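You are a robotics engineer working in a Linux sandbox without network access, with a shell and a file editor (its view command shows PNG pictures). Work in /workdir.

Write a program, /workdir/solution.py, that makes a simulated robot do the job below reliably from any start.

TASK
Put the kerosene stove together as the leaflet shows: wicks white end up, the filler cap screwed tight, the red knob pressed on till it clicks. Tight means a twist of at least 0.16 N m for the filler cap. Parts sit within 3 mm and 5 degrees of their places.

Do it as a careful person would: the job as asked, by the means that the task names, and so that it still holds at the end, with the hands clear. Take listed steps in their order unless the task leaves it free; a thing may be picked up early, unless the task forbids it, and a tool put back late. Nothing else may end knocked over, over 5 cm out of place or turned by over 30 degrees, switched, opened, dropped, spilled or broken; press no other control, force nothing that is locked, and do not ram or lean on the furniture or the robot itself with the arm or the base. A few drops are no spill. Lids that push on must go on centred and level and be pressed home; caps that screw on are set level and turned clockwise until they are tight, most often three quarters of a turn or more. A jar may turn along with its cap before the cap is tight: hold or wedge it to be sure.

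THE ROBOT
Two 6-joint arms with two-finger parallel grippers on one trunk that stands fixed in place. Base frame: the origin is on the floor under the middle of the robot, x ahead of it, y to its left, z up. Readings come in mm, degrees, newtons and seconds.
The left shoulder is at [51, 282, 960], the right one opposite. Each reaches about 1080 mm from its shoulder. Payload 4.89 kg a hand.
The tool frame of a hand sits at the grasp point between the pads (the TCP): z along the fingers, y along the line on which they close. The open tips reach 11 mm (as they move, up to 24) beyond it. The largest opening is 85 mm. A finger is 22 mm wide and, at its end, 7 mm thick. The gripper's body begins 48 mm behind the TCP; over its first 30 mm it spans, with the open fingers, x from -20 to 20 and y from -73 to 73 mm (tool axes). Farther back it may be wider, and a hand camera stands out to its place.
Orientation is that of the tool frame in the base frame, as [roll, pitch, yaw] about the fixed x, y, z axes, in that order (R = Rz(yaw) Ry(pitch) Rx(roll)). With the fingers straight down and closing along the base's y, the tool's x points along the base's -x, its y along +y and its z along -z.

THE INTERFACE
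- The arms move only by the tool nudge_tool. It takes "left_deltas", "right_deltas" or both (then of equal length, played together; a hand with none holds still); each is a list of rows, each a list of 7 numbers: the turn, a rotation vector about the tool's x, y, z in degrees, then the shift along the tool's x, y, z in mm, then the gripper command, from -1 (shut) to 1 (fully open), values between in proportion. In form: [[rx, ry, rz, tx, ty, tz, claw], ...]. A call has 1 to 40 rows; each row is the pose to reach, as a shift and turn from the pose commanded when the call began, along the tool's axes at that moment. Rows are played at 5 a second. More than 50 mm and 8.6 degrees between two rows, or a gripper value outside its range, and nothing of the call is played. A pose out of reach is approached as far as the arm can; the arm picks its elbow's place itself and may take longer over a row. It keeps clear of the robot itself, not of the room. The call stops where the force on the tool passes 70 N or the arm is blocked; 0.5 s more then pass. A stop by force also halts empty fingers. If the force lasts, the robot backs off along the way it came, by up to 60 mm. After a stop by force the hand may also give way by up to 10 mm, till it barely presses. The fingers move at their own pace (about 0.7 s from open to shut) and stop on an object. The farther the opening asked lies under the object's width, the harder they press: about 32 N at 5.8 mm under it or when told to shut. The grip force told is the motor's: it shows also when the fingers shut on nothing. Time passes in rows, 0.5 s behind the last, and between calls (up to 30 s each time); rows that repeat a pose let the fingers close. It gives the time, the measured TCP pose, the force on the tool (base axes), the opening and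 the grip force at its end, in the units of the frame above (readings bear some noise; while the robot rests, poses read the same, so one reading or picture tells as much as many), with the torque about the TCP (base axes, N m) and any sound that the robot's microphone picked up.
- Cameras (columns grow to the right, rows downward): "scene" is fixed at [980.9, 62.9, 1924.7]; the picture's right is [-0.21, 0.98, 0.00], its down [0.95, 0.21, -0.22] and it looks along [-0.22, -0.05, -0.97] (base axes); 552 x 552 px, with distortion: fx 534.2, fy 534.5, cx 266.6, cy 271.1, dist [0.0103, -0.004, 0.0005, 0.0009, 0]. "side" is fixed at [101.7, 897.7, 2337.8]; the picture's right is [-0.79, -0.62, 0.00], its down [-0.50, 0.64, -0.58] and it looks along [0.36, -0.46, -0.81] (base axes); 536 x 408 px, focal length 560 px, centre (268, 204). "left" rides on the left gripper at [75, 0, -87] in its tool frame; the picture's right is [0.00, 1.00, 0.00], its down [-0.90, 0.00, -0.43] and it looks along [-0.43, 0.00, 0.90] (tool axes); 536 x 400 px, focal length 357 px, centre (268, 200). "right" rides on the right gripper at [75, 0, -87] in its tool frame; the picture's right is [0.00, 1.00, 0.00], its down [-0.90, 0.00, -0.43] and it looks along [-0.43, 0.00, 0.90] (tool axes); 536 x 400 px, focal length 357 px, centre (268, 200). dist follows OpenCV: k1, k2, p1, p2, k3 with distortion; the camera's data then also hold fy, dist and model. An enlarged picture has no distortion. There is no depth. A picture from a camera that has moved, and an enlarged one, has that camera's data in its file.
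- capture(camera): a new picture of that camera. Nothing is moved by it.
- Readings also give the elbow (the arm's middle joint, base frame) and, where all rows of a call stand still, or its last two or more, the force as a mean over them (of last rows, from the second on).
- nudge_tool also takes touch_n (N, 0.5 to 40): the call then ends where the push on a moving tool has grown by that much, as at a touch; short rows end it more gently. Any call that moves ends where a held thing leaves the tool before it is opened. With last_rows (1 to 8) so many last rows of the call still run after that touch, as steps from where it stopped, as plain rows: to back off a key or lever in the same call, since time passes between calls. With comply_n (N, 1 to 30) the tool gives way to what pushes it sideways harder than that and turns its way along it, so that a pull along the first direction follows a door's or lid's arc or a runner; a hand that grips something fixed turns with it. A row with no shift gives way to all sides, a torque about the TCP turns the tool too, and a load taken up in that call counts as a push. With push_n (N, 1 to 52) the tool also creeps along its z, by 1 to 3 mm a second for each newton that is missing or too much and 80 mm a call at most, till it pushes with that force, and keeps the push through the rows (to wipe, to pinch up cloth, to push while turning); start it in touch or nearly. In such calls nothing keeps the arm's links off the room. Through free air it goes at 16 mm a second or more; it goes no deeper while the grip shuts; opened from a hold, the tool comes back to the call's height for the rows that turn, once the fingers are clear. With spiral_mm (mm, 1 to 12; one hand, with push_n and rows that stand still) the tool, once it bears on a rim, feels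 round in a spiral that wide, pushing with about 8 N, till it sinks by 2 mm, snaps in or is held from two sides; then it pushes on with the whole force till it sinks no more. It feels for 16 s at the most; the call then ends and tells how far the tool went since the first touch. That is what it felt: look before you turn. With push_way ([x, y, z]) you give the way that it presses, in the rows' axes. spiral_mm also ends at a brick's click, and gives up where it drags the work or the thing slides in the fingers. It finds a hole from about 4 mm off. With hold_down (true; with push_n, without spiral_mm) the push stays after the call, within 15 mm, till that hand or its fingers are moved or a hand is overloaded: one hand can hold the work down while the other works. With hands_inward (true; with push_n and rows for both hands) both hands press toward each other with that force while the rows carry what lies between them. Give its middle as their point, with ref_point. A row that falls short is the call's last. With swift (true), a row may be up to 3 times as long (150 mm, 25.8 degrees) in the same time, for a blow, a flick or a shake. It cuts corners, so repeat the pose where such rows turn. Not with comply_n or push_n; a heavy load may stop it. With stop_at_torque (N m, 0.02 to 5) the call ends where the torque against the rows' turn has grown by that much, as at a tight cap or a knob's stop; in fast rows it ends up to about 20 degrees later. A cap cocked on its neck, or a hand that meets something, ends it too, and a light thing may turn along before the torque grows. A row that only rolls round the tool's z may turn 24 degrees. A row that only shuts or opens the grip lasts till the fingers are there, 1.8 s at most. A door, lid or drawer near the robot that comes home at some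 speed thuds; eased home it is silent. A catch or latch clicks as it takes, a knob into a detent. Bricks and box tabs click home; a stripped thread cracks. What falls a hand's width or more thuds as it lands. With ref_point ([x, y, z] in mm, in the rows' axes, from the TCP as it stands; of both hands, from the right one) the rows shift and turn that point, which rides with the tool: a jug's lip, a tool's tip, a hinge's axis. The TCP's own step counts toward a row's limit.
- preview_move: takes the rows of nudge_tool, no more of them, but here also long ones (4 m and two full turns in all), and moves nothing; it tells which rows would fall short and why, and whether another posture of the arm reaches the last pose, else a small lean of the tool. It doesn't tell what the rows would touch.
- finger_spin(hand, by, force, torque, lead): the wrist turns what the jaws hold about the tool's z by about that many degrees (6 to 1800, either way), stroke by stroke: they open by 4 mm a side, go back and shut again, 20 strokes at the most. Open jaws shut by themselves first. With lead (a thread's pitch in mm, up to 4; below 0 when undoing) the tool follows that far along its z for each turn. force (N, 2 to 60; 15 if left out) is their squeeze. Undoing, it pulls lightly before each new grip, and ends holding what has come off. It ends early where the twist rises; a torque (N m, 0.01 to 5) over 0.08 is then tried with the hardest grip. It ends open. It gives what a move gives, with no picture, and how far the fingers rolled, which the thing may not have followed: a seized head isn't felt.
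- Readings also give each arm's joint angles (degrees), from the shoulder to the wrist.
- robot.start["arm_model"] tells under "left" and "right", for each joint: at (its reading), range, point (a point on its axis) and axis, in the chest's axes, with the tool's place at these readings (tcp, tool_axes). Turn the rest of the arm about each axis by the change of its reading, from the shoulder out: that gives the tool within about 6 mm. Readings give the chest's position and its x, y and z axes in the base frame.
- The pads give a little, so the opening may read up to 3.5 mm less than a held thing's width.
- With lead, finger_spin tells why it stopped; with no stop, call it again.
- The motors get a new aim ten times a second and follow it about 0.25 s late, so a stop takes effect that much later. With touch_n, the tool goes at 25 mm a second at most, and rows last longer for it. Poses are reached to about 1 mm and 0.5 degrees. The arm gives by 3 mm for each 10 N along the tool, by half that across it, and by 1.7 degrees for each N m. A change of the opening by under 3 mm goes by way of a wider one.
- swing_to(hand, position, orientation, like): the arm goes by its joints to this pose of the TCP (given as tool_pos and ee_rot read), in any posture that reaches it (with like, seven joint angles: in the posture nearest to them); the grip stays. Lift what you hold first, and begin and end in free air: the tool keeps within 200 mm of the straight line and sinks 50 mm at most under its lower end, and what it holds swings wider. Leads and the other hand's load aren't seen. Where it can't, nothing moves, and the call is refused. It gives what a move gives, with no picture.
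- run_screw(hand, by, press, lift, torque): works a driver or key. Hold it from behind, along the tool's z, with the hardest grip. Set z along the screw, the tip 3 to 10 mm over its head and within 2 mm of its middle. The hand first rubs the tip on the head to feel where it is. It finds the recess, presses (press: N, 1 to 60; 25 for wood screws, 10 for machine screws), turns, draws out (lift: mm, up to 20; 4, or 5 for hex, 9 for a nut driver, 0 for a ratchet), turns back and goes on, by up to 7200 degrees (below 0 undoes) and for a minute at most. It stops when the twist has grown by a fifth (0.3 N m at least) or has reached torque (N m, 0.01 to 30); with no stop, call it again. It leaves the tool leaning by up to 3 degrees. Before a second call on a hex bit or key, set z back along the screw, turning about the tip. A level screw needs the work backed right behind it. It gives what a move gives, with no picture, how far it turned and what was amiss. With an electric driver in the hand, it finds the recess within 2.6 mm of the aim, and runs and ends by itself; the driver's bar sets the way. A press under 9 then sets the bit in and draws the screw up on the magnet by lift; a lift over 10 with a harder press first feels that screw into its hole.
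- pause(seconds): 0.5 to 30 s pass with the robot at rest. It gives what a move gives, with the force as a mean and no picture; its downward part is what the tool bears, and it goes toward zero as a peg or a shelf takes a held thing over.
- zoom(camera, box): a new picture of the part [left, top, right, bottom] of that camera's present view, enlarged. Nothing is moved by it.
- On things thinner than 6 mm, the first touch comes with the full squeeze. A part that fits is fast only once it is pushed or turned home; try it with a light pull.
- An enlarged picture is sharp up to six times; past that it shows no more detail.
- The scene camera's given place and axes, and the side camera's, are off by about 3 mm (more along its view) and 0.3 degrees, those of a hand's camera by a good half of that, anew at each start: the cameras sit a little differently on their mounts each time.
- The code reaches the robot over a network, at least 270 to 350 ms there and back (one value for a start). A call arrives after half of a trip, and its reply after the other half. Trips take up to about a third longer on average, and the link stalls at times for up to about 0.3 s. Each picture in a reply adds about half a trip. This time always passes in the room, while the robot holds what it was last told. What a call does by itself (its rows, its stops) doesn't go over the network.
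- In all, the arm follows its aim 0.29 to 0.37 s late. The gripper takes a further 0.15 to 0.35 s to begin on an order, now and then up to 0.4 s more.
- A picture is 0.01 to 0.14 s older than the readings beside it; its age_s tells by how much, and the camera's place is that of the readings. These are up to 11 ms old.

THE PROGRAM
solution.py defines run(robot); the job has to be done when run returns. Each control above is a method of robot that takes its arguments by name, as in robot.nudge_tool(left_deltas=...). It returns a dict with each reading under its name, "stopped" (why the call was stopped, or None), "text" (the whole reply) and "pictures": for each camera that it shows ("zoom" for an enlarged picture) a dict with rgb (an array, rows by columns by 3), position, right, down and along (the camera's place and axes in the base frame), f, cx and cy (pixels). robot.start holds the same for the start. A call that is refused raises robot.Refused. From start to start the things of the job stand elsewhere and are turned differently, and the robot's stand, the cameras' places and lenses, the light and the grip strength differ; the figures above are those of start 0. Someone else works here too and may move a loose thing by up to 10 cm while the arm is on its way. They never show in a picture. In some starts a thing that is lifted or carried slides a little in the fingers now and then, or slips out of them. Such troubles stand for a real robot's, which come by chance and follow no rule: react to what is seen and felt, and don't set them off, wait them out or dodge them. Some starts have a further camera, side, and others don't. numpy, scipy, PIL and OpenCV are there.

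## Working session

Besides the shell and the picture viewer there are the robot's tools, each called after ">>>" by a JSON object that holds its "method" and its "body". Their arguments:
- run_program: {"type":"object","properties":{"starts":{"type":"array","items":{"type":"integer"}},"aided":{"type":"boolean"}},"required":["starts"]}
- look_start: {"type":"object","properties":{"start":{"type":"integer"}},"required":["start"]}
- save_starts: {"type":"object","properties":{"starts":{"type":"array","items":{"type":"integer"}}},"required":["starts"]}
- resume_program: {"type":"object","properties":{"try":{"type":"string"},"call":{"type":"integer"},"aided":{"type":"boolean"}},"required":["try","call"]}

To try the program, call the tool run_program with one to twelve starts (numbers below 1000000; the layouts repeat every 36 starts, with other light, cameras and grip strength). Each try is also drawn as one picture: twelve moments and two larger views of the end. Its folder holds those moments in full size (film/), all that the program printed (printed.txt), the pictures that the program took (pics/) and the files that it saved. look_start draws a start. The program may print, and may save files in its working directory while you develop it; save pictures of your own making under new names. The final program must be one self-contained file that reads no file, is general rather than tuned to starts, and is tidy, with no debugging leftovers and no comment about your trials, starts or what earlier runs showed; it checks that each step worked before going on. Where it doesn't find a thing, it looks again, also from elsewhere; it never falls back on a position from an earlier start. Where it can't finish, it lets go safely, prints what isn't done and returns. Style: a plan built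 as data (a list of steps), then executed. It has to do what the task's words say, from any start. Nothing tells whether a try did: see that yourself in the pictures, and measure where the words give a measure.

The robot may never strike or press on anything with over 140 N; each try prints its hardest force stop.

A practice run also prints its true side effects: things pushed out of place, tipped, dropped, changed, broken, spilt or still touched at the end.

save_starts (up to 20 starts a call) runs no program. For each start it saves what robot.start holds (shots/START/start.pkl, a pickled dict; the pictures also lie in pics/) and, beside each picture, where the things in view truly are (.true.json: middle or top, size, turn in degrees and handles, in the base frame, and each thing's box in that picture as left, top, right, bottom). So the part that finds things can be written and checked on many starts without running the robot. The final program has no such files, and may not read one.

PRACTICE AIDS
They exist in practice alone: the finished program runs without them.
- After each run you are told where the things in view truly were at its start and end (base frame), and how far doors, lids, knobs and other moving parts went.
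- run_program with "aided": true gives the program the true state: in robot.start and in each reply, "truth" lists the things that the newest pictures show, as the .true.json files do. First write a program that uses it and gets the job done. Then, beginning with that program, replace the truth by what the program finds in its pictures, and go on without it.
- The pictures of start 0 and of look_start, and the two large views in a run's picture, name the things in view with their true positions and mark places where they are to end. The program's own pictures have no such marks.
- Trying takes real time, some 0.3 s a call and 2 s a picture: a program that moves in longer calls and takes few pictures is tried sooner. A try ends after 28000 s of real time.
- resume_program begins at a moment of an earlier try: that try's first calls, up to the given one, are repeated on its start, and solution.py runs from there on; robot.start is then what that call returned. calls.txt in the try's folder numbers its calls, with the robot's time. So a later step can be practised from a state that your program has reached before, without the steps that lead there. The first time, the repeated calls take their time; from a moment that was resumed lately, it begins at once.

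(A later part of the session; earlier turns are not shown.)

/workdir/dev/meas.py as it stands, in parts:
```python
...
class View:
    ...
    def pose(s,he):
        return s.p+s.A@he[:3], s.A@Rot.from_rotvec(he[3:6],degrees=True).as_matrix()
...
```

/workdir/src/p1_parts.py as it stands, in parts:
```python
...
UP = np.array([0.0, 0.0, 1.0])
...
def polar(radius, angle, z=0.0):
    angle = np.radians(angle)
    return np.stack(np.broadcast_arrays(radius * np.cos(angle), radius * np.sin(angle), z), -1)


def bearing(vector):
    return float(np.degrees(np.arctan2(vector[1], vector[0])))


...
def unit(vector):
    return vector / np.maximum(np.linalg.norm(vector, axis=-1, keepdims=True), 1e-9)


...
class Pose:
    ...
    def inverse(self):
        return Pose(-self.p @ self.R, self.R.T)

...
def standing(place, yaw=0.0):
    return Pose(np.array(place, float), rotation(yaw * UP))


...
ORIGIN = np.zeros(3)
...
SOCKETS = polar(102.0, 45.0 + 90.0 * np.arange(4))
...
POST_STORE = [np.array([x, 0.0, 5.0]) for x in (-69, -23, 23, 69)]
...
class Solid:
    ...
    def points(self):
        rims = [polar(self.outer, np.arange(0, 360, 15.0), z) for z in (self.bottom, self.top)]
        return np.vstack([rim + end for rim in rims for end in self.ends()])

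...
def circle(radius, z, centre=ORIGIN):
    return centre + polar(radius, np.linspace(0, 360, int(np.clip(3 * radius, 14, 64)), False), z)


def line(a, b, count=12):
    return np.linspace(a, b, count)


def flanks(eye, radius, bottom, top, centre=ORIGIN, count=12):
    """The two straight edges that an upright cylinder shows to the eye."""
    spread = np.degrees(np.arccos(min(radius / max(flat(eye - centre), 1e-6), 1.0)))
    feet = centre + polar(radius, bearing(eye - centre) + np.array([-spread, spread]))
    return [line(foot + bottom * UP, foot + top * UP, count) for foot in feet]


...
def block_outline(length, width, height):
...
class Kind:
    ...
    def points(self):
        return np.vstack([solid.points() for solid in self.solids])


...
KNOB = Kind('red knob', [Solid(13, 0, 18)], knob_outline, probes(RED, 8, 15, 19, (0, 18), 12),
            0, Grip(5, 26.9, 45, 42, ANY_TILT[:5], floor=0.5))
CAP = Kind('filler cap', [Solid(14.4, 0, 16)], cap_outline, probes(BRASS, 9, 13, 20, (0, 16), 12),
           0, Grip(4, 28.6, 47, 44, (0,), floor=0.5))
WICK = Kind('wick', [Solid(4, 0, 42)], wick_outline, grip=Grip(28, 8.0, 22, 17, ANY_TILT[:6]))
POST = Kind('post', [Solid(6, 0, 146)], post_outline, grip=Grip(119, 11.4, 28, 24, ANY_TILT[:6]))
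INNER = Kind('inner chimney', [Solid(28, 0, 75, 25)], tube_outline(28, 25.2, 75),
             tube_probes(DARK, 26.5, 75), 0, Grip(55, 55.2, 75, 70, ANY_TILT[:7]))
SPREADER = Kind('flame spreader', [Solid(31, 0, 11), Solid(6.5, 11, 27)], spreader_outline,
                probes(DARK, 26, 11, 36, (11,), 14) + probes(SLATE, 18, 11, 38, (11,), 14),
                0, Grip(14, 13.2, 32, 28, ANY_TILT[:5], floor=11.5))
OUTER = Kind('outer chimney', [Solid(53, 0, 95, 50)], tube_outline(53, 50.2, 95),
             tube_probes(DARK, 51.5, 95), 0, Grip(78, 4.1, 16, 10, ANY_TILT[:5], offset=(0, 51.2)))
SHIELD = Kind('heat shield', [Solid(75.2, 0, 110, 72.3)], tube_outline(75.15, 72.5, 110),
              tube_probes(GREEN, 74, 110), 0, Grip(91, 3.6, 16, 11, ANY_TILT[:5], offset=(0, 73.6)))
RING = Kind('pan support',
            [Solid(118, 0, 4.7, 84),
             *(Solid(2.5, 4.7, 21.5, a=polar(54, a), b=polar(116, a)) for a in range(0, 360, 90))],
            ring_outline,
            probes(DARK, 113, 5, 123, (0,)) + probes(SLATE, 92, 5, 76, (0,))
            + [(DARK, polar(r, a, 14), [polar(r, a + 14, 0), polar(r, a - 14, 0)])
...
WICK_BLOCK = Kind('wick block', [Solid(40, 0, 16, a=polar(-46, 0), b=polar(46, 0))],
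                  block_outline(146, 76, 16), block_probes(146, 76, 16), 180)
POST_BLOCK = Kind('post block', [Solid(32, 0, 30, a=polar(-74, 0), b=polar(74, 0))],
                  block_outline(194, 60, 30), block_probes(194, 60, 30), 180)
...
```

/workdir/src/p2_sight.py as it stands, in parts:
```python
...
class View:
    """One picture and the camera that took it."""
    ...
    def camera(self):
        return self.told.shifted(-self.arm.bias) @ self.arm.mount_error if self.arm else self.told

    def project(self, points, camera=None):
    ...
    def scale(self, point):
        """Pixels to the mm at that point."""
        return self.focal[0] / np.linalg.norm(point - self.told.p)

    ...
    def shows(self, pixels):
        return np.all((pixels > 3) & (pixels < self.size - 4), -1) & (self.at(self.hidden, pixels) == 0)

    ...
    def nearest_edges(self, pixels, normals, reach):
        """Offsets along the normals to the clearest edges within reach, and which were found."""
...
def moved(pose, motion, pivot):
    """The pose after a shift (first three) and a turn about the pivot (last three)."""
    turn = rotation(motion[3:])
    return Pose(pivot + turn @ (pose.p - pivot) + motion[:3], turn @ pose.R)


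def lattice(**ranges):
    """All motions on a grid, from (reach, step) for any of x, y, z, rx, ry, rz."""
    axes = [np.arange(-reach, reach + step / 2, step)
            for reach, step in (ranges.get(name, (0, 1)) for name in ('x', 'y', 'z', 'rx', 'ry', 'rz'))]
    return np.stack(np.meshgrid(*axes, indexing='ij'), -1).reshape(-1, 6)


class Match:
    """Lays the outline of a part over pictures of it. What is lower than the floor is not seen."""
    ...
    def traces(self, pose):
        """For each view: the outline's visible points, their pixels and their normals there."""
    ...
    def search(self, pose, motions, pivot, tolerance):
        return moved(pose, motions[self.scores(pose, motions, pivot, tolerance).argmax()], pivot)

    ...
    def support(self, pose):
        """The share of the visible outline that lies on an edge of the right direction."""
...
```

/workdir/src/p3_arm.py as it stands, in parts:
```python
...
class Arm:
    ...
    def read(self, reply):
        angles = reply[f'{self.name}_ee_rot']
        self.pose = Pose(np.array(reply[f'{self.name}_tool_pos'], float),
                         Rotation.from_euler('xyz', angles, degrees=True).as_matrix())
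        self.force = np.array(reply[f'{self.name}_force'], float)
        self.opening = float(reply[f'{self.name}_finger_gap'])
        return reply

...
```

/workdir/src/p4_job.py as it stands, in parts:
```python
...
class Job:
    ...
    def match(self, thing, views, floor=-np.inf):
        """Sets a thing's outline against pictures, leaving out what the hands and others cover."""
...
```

View /tmp/v1.png

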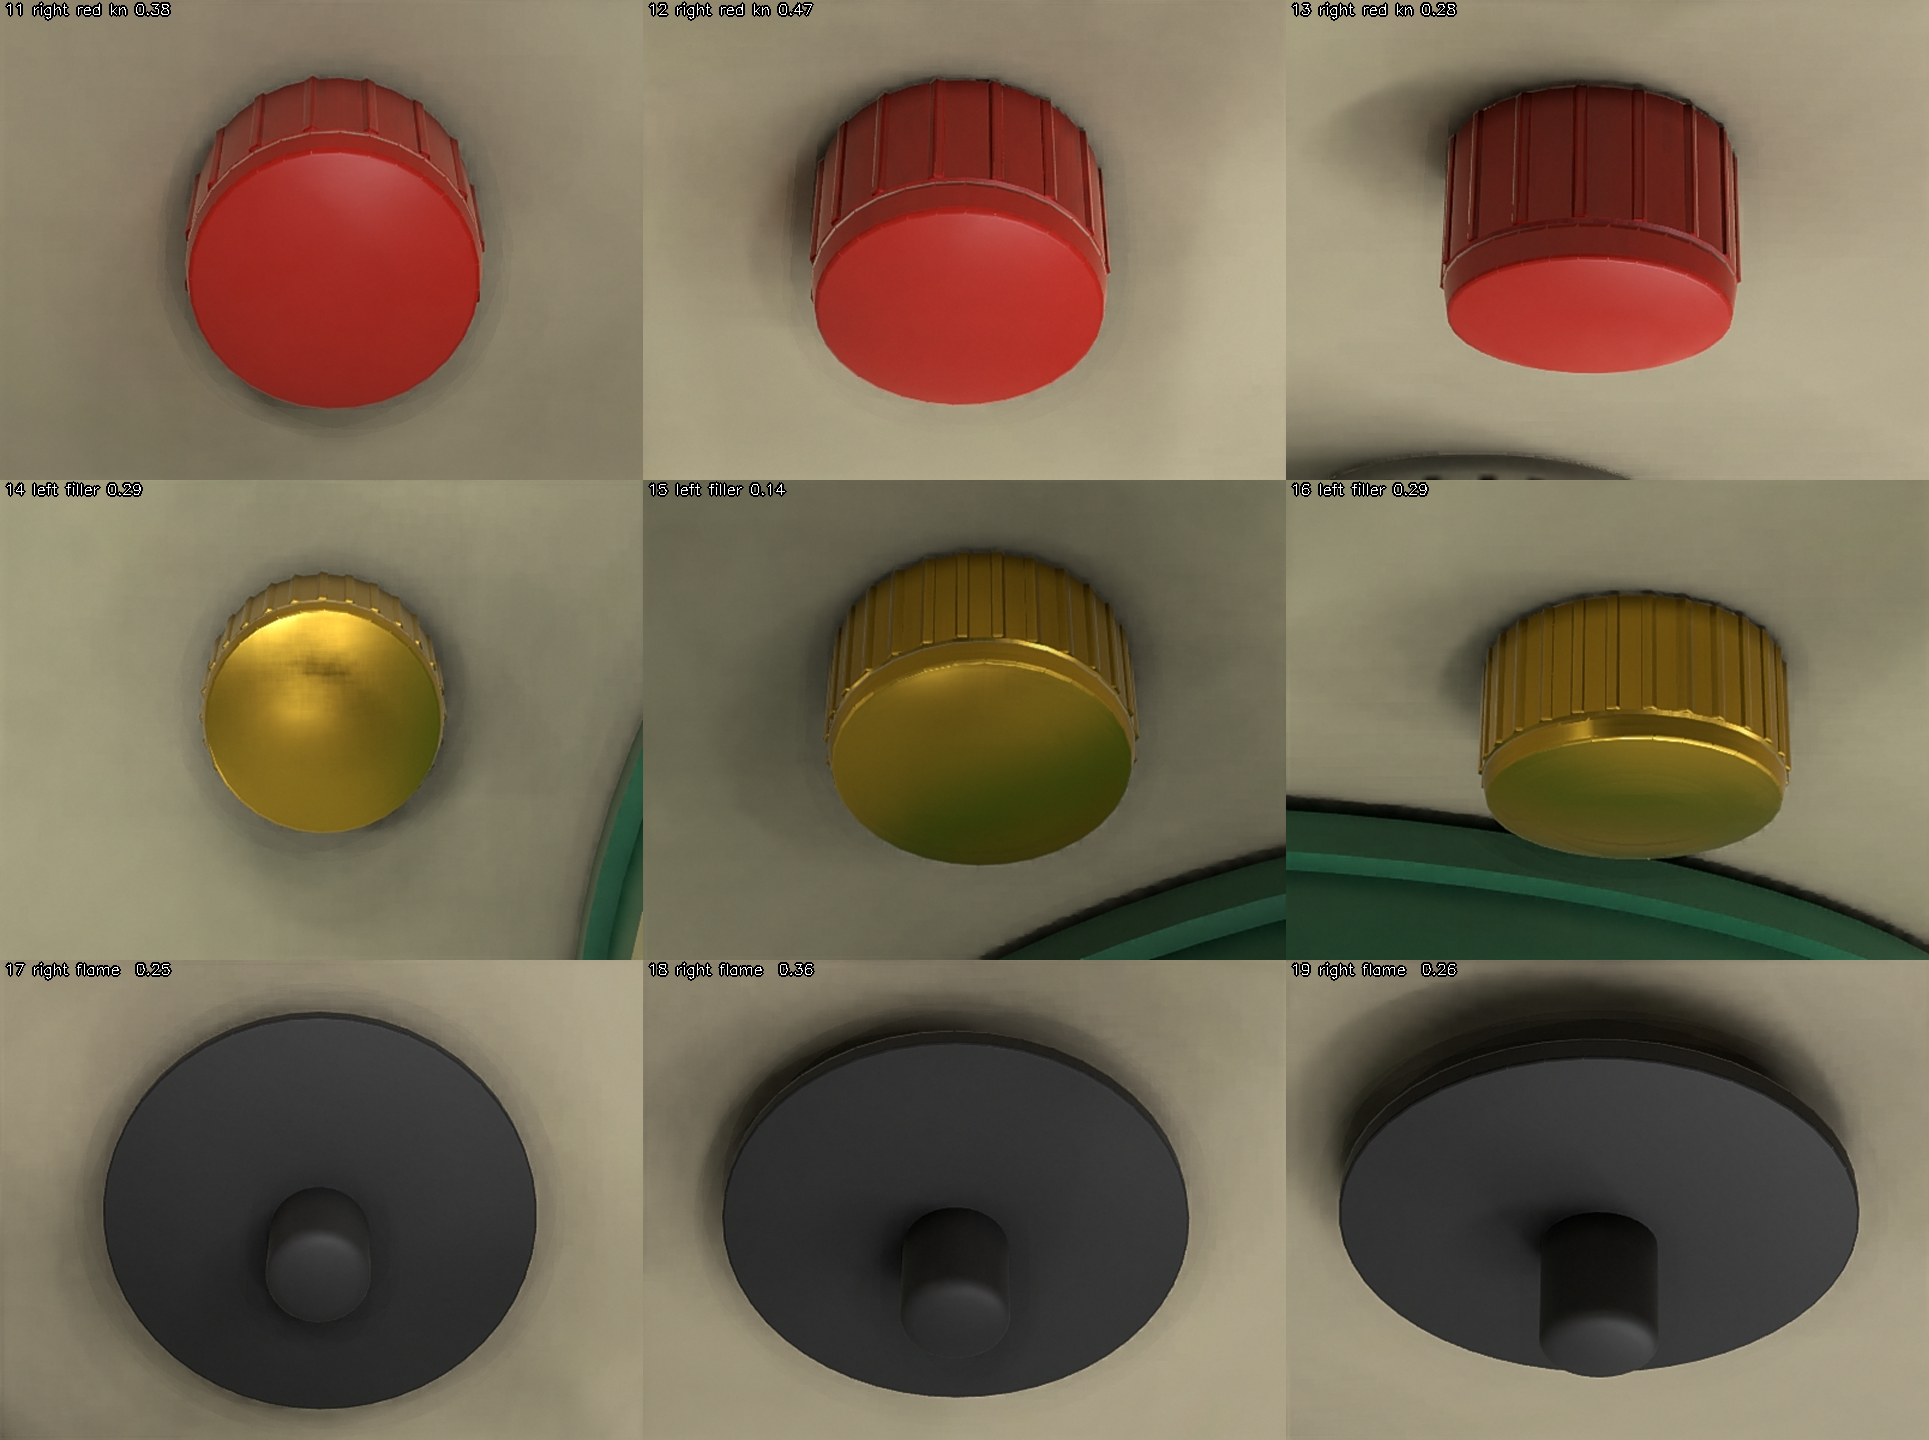

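View /tmp/v2.png

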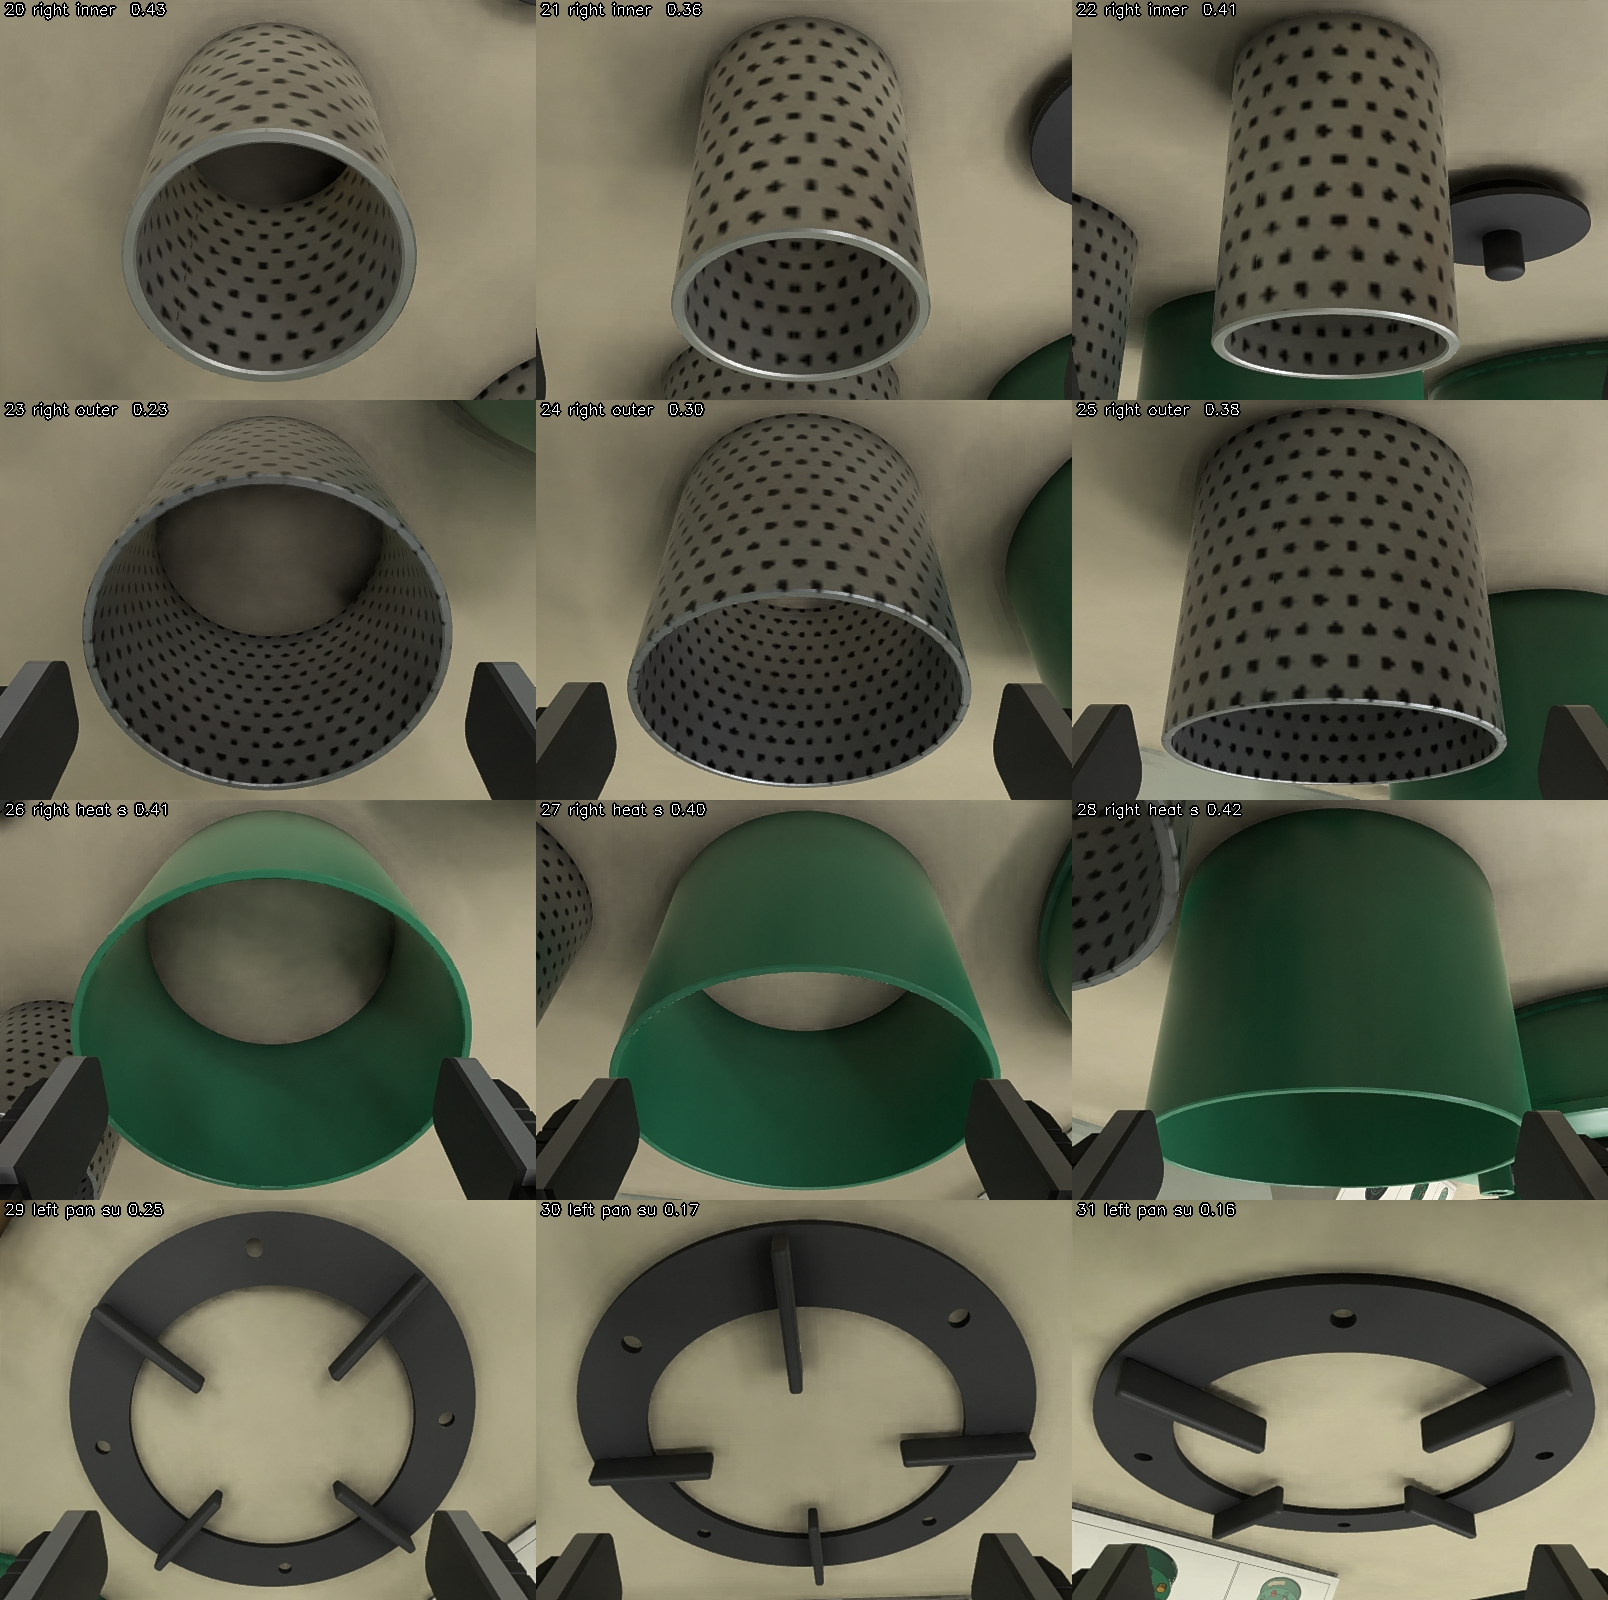

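View /tmp/v3.png

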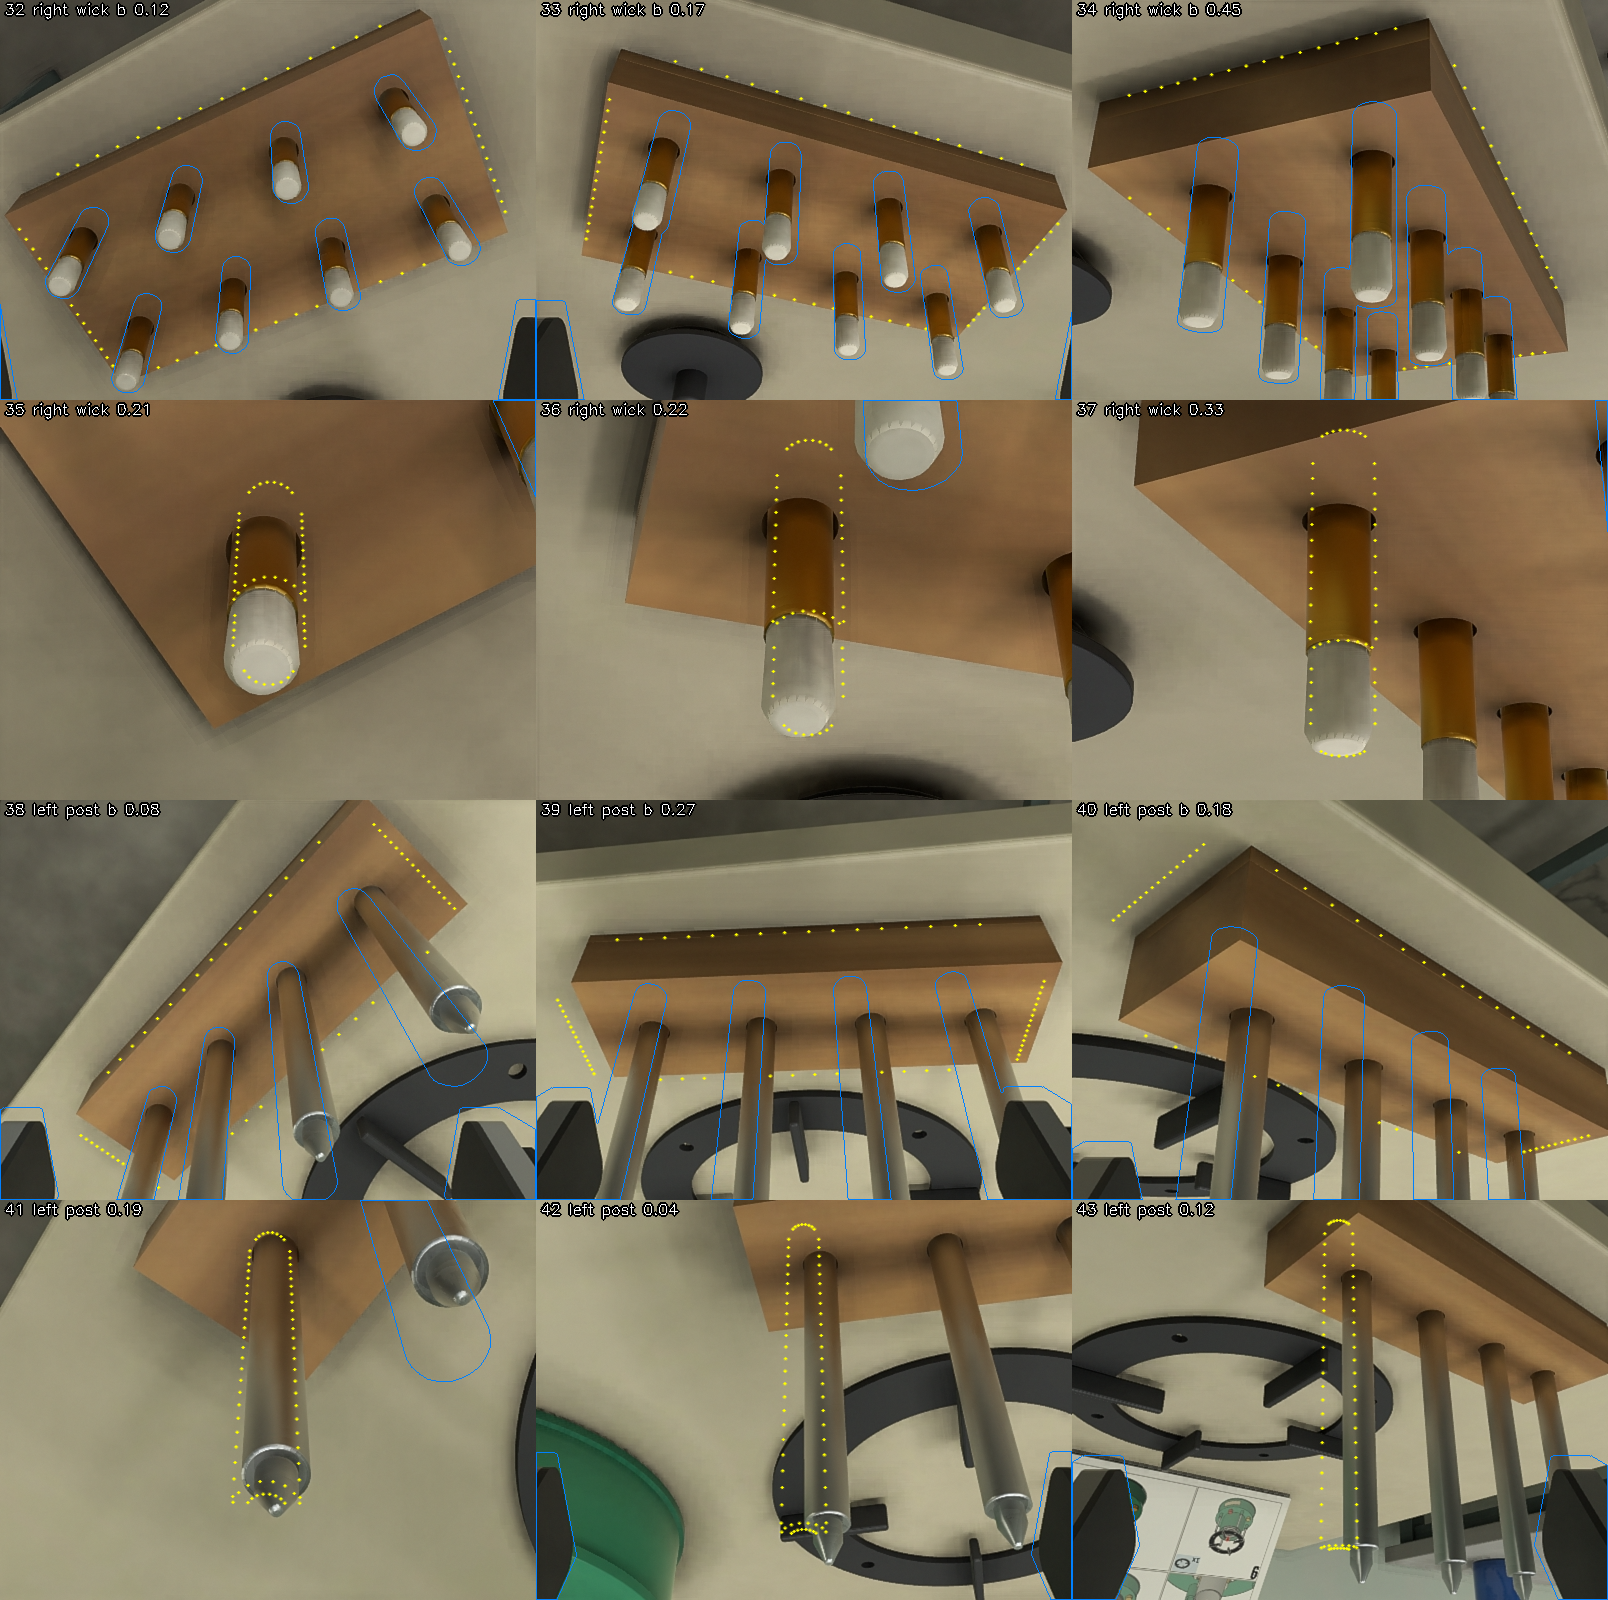

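```bash
cd /workdir; cat > dev/lib.py <<'EOF'
import pickle, glob, sys
exec(''.join(open(f'/workdir/src/{f}').read() for f in ('p1_parts.py', 'p2_sight.py', 'p3_arm.py')))
np.set_printoptions(suppress=True, precision=2, linewidth=200)
def load(run): return pickle.load(open(glob.glob(f'/workdir/runs/{int(run):03d}_*')[0] + '/log.pkl', 'rb'))
def view(L, i, k=-1):
    e = L[i]; v = View({**e['pic'], 'rgb': cv2.imdecode(e['png'], 1)}); v.id = i
    if e['fits']:
        f = e['fits'][k]; v.told = Pose(*f['cam']); h, w = v.hidden.shape
        v.hidden = np.unpackbits(f['hidden'])[:h * w].reshape(h, w).copy()
    return v
def pose_of(L, i, k=-1): f = L[i]['fits'][k]; return Pose(f['p'], f['R'])
def draw(match, pose, s=1.5):
    ims = []
    for v in match.views:
        im = cv2.resize(v.rgb, None, fx=s, fy=s, interpolation=cv2.INTER_CUBIC)
        for t in Match(match.kind, [v], match.floor).traces(pose):
            for p in t[2]: cv2.circle(im, tuple(int(x) for x in np.round(((p + .5) * s - .5) * 16)), 14, (0, 255, 255), -1, cv2.LINE_AA, 4)
        ims.append(im)
    return ims
def sheet(ims, cols=3, name='/tmp/v.png', scale=1):
    H = max(i.shape[0] for i in ims); W = max(i.shape[1] for i in ims)
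    out = np.zeros((-(-len(ims) // cols) * H, min(cols, len(ims)) * W, 3), np.uint8)
    for k, im in enumerate(ims):
        y, x = k // cols * H, k % cols * W; out[y:y + im.shape[0], x:x + im.shape[1]] = im
    cv2.imwrite(name, cv2.resize(out, None, fx=scale, fy=scale, interpolation=cv2.INTER_AREA)[..., ::-1])
def fitshape(make, par, views, pose, floor=-np.inf, reaches=(1.2, 0.8, 0.5, 0.4), free=(1, 1, 0, 0, 0, 0), fixed=()):
    """make(par) -> outline function with a constant number of points."""
    names = [n for n in par if n not in fixed]; x0 = np.array([par[n] for n in names], float); x = np.r_[np.zeros(6), x0]; free = np.array(free)
    def pts(x, v):
        P = moved(pose, x[:6] * free, pose.p); C = make({**par, **dict(zip(names, x[6:]))})(pose.inverse()(v.camera.p))
        return P(np.vstack(C)), P(np.vstack(C) + .1 * unit(np.vstack([np.gradient(c, axis=0) for c in C])))
    for reach in reaches:
        obs = []
        for v in views:
            a, b = pts(x, v); pix = v.project(a); n = unit(v.project(b) - pix)[:, ::-1] * [1, -1]
            o, g = v.nearest_edges(pix, n, max(1.5, reach * v.scale(pose.p))); g &= v.shows(pix) & (a[:, 2] > floor)
            obs.append((v, pix + o[:, None] * n, n, g))
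        res = lambda x: np.concatenate([((v.project(pts(x, v)[0]) - e) * n).sum(1)[g] / v.scale(pose.p) * 3 for v, e, n, g in obs] + [0.3 * (x[6:] - x0), 0.01 * x[:6]])
        x = least_squares(res, x, loss='cauchy', f_scale=reach, max_nfev=30).x
    par = {**par, **dict(zip(names, x[6:].round(2).tolist()))}; P = moved(pose, x[:6] * free, pose.p)
    m = Match(Kind('k', [], make(par)), views, floor)
    print(par, P.p, f'lean {P.lean:.1f} yaw {P.yaw:.1f} support', [round(Match(m.kind, [v], floor).support(P), 2) for v in views])
    return draw(m, P, 1.2)
EOF
cat > dev/s1.py <<'EOF'
import lib
from lib import *
def arc(eye, radius, z, side, span, centre=ORIGIN): return centre + polar(radius, bearing(side * (eye - centre)) + np.linspace(-span, span, 24), z)
L = load(16); ims = []
def go(kind, i, make, par, floor=-np.inf, reach=9, **k):
    V = [view(L, j) for j in (i, i + 1, i + 2)]; p = pose_of(L, i); m = Match(Kind('k', [], make(par)), V, floor)
    p = m.search(p, lattice(x=(reach, .75), y=(reach, .75), rz=(4 * bool(kind.symmetry), 1)), p.p, 0.8); print(kind.name, end=' ')
    ims.extend(fitshape(make, par, V, p, floor, **k))
def knob(p): return lambda e: [arc(e, p['r1'], p['z1'], -1, 80), arc(e, p['r2'], p['z2'], 1, 60), arc(e, p['r3'], 0, 1, 65), *flanks(e, p['r4'], 3, 12, count=6)]
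go(KNOB, 11, knob, dict(r1=12.8, z1=19, r2=12.7, z2=19, r3=13, r4=13.3))
go(CAP, 14, knob, dict(r1=13.8, z1=16, r2=13.7, z2=16, r3=14, r4=14.3))
def spr(p): return lambda e: [arc(e, p['r1'], p['z1'], -1, 85), arc(e, p['r1'], p['z2'], 1, 80), arc(e, p['r3'], p['z1'], 1, 65), arc(e, p['r4'], p['z4'], -1, 65), *flanks(e, p['r3'], 13, 24, count=6)]
go(SPREADER, 17, spr, dict(r1=31, z1=11, z2=8.2, r3=7, r4=6.2, z4=26.5))
sheet(ims, 3, '/tmp/v1.png'); ims.clear()
def tube(p): return lambda e: [arc(e, p['ro'], p['z1'], -1, 85), arc(e, p['ri'], p['z2'], 1, 80), arc(e, p['rb'], 0, 1, 60), *flanks(e, p['rw'], 6, p['z1'] - 8)]
go(INNER, 20, tube, dict(ro=28, z1=74.4, ri=25.2, z2=74.6, rb=27.4, rw=27.4))
go(OUTER, 23, tube, dict(ro=53, z1=94.4, ri=50.2, z2=94.6, rb=52.4, rw=52.4))
go(SHIELD, 26, tube, dict(ro=75.2, z1=109.4, ri=72.5, z2=109.6, rb=74.8, rw=74.8))
def ring(p):
    def f(e):
        c = [arc(e, p['ro'], p['t'], -1, 85), arc(e, p['ro'], 0.0, 1, 85), arc(e, p['ri'], p['t'], 1, 85), arc(e, p['ri'], 0.0, -1, 85)]
        for hole, angle in zip(SOCKETS, range(0, 360, 90)):
            along, across = polar(1.0, angle), polar(p['w'], angle + 90); across = across * np.sign(across @ e)
            c += [arc(e, p['rh'], p['t'], 1, 80, hole), line(60 * along - across + p['h'] * UP, 78 * along - across + p['h'] * UP, 6), line(60 * along + across + p['b'] * UP, 78 * along + across + p['b'] * UP, 6)]
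        return c
    return f
go(RING, 29, ring, dict(ro=118, t=4.7, ri=84, w=2.5, rh=4.5, h=21.5, b=4.7), free=(1, 1, 0, 0, 0, 1))
sheet(ims, 3, '/tmp/v2.png', 0.85); ims.clear()
blk = lambda p: block_outline(p['l'], p['w'], p['h'])
go(WICK_BLOCK, 32, blk, dict(l=146, w=76, h=16), free=(1, 1, 0, 0, 0, 1), reaches=(3, 2, 1, .5))
def wick(p): return lambda e: [arc(e, p['r1'], p['z1'], -1, 65), arc(e, p['r2'], p['z2'], 1, 60), *flanks(e, p['r2'], 13, 28), *flanks(e, p['r3'], 32, 38, count=5)]
go(WICK, 35, wick, dict(r1=2.8, z1=42, r2=4, z2=30, r3=3.8), 756, 3, free=(1, 1, 0, 1, 1, 0))
go(POST_BLOCK, 38, blk, dict(l=190, w=58, h=30), free=(1, 1, 0, 0, 0, 1), reaches=(4, 3, 2, 1, .5))
def post(p): return lambda e: [arc(e, p['r1'], p['z1'], 1, 75), arc(e, p['r2'], p['z1'] + .5, 1, 60), *flanks(e, p['r3'], 30, 126, count=24)]
go(POST, 41, post, dict(r1=6, z1=130, r2=3.7, r3=6), 770, 9, free=(1, 1, 0, 1, 1, 0))
sheet(ims, 3, '/tmp/v3.png', 0.85)
EOF
cd dev; python s1.py
```

```text
red knob {'r1': 13.01, 'z1': 17.26, 'r2': 12.47, 'z2': 17.29, 'r3': 13.09, 'r4': 13.36} [ 702.5  -429.84  740.  ] lean 0.0 yaw 0.0 support [np.float64(0.95), np.float64(0.93), np.float64(0.83)]
filler cap {'r1': 14.0, 'z1': 14.51, 'r2': 13.25, 'z2': 13.97, 'r3': 14.1, 'r4': 13.92} [676.85  49.97 740.  ] lean 0.0 yaw 0.0 support [np.float64(0.88), np.float64(0.85), np.float64(0.81)]
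flame spreader {'r1': 30.6, 'z1': 11.89, 'z2': 7.72, 'r3': 6.71, 'r4': 6.93, 'z4': 26.14} [ 784.82 -259.81  740.  ] lean 0.0 yaw 0.0 support [np.float64(0.93), np.float64(0.78), np.float64(0.74)]
inner chimney {'ro': 28.46, 'z1': 73.96, 'ri': 25.29, 'z2': 75.11, 'rb': 27.62, 'rw': 27.99} [ 788.54 -356.1   740.  ] lean 0.0 yaw 0.0 support [np.float64(0.84), np.float64(0.82), np.float64(0.86)]
outer chimney {'ro': 53.62, 'z1': 94.17, 'ri': 50.44, 'z2': 95.36, 'rb': 52.65, 'rw': 52.94} [ 955.39 -351.58  740.  ] lean 0.0 yaw 0.0 support [np.float64(0.75), np.float64(0.69), np.float64(0.7)]
heat shield {'ro': 76.04, 'z1': 109.51, 'ri': 72.77, 'z2': 110.18, 'rb': 75.27, 'rw': 75.41} [ 948.18 -182.62  740.  ] lean 0.0 yaw 0.0 support [np.float64(0.83), np.float64(0.78), np.float64(0.77)]
pan support {'ro': 118.01, 't': 5.03, 'ri': 84.25, 'w': 2.77, 'rh': 4.51, 'h': 21.14, 'b': 6.12} [873.34 345.95 740.  ] lean 0.0 yaw -0.4 support [np.float64(0.72), np.float64(0.71), np.float64(0.71)]
wick block {'l': 145.04, 'w': 74.87, 'h': 17.32} [ 675.38 -235.49  740.  ] lean 0.0 yaw 87.3 support [np.float64(1.0), np.float64(0.98), np.float64(0.73)]
wick {'r1': 3.17, 'z1': 42.13, 'r2': 3.91, 'z2': 30.44, 'r3': 3.8} [ 691.45 -290.29  745.  ] lean 0.3 yaw 87.0 support [np.float64(0.93), np.float64(0.98), np.float64(0.99)]
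post block {'l': 189.86, 'w': 59.84, 'h': 30.17} [671.29 365.24 740.  ] lean 0.0 yaw 87.1 support [np.float64(1.0), np.float64(0.97), np.float64(0.87)]
post {'r1': 6.37, 'z1': 130.76, 'r2': 4.38, 'r3': 6.34} [677.87 294.43 745.  ] lean 1.6 yaw 87.0 support [np.float64(0.14), np.float64(0.72), np.float64(0.2)]
```

View /tmp/v3.png

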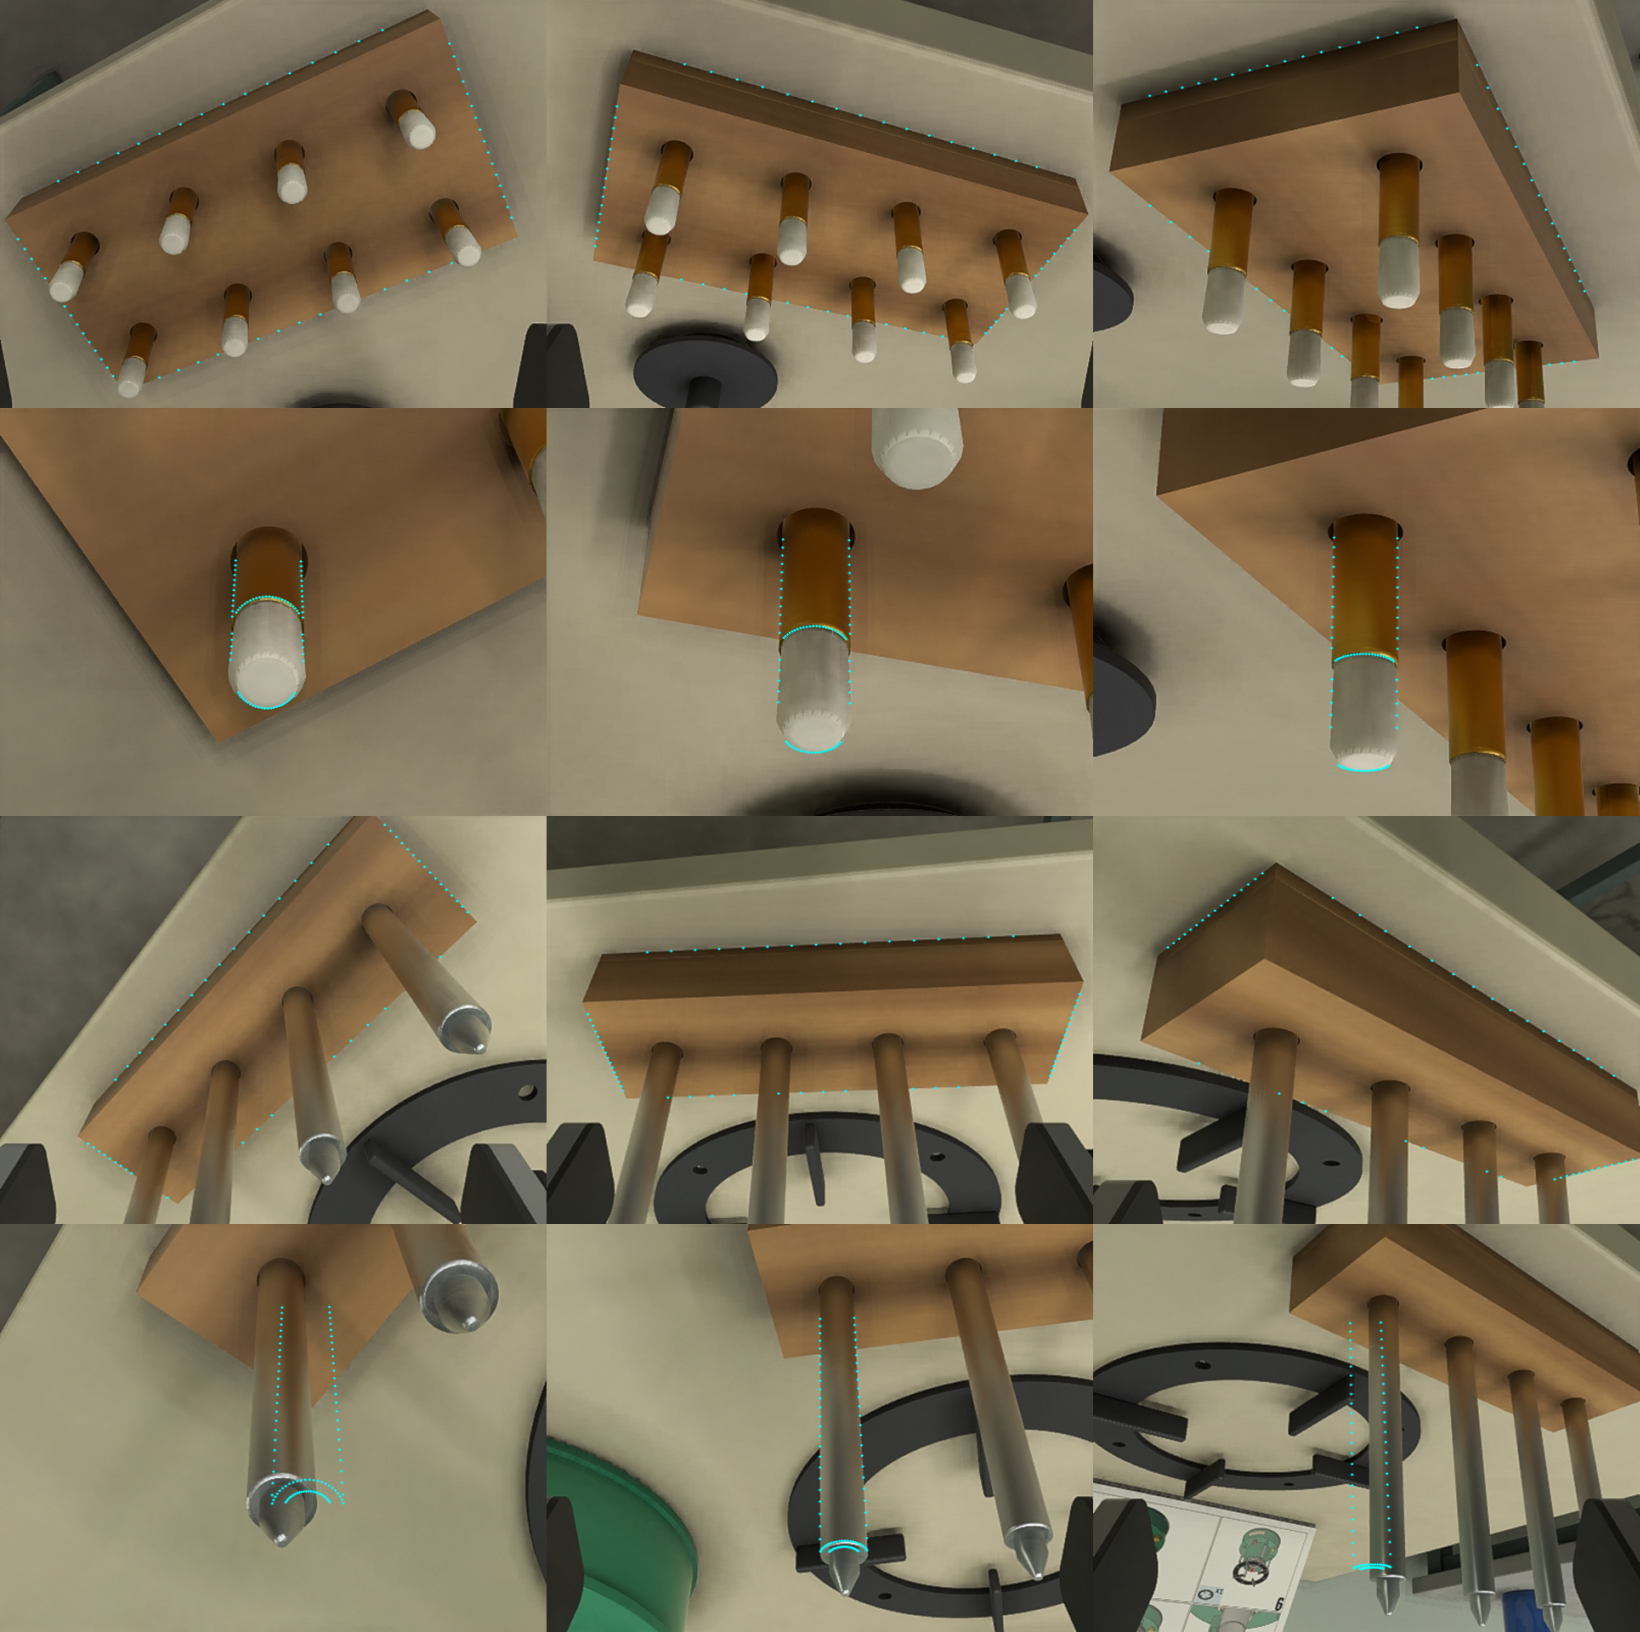

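```bash
cd /workdir/dev; cat > s2.py <<'EOF'
from lib import *
def arc(eye, radius, z, side, span, centre=ORIGIN): return centre + polar(radius, bearing(side * (eye - centre)) + np.linspace(-span, span, 24), z)
L = load(16)
V = [view(L, j) for j in (41,42,43)]
p = standing([671.29,365.24,740],87.1) @ standing(POST_STORE[0])
def post(p): return lambda e: [arc(e, p['r1'], p['z1'], 1, 75), arc(e, p['r2'], p['z1'] + .5, 1, 60), *flanks(e, p['r3'], 30, 126, count=24), arc(e,p['rt'],p['zt'],-1,50)]
par=dict(r1=6, z1=130, r2=3.7, r3=6, rt=1, zt=146)
m = Match(Kind('k', [], post(par)), V, 770)
p = m.search(p, lattice(rx=(2.4,.2),ry=(2.4,.2)), p.p, .6)
sheet(fitshape(post, par, V, p, 770, free=(1,1,0,1,1,0)),3)
EOF
python s2.py
```

```text
{'r1': 6.04, 'z1': 129.43, 'r2': 2.68, 'r3': 5.94, 'rt': 1.46, 'zt': 145.88} [667.82 296.38 745.  ] lean 0.1 yaw 87.1 support [np.float64(0.62), np.float64(0.33), np.float64(0.42)]
```

View /tmp/v.png

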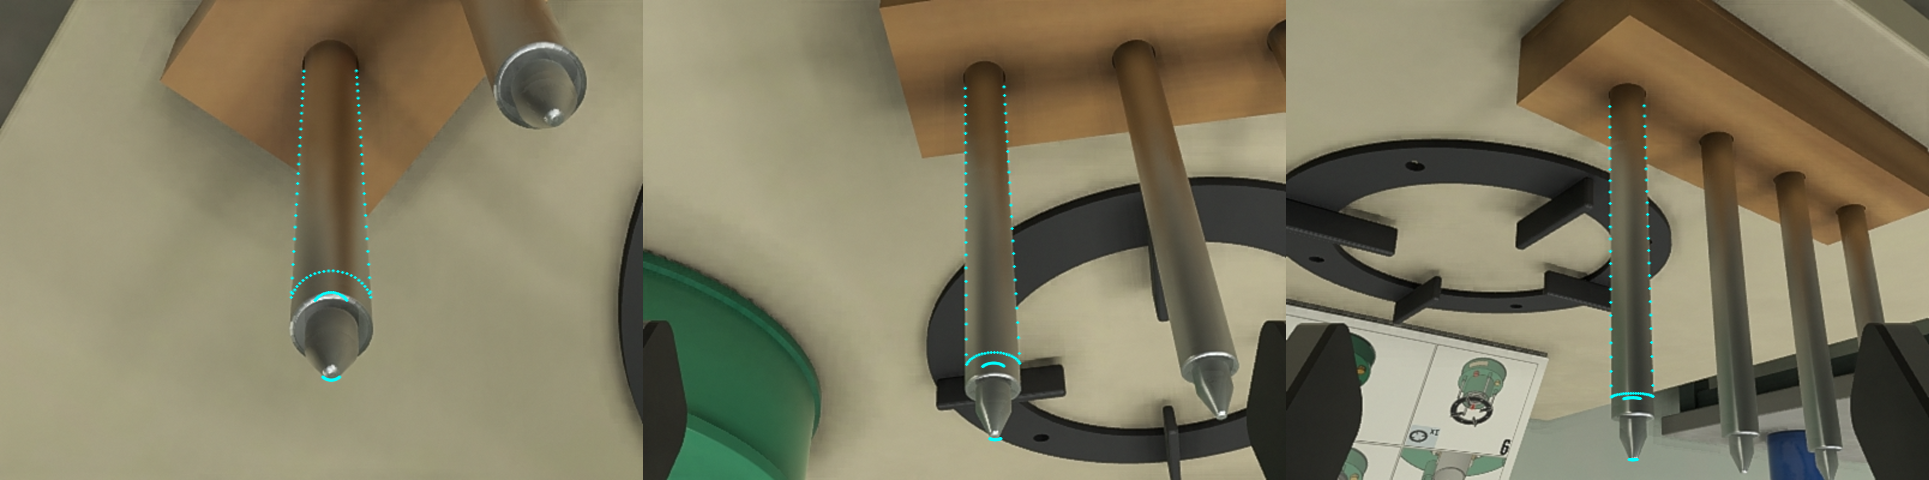

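```bash
cd /workdir/dev; sed -i 's/z1=130, r2=3.7/z1=134.5, r2=3.9/' s2.py; python s2.py
```

```text
{'r1': 6.26, 'z1': 134.62, 'r2': 4.99, 'r3': 5.95, 'rt': 0.04, 'zt': 146.08} [667.73 296.44 745.  ] lean 0.1 yaw 87.1 support [np.float64(0.66), np.float64(0.59), np.float64(0.59)]
```

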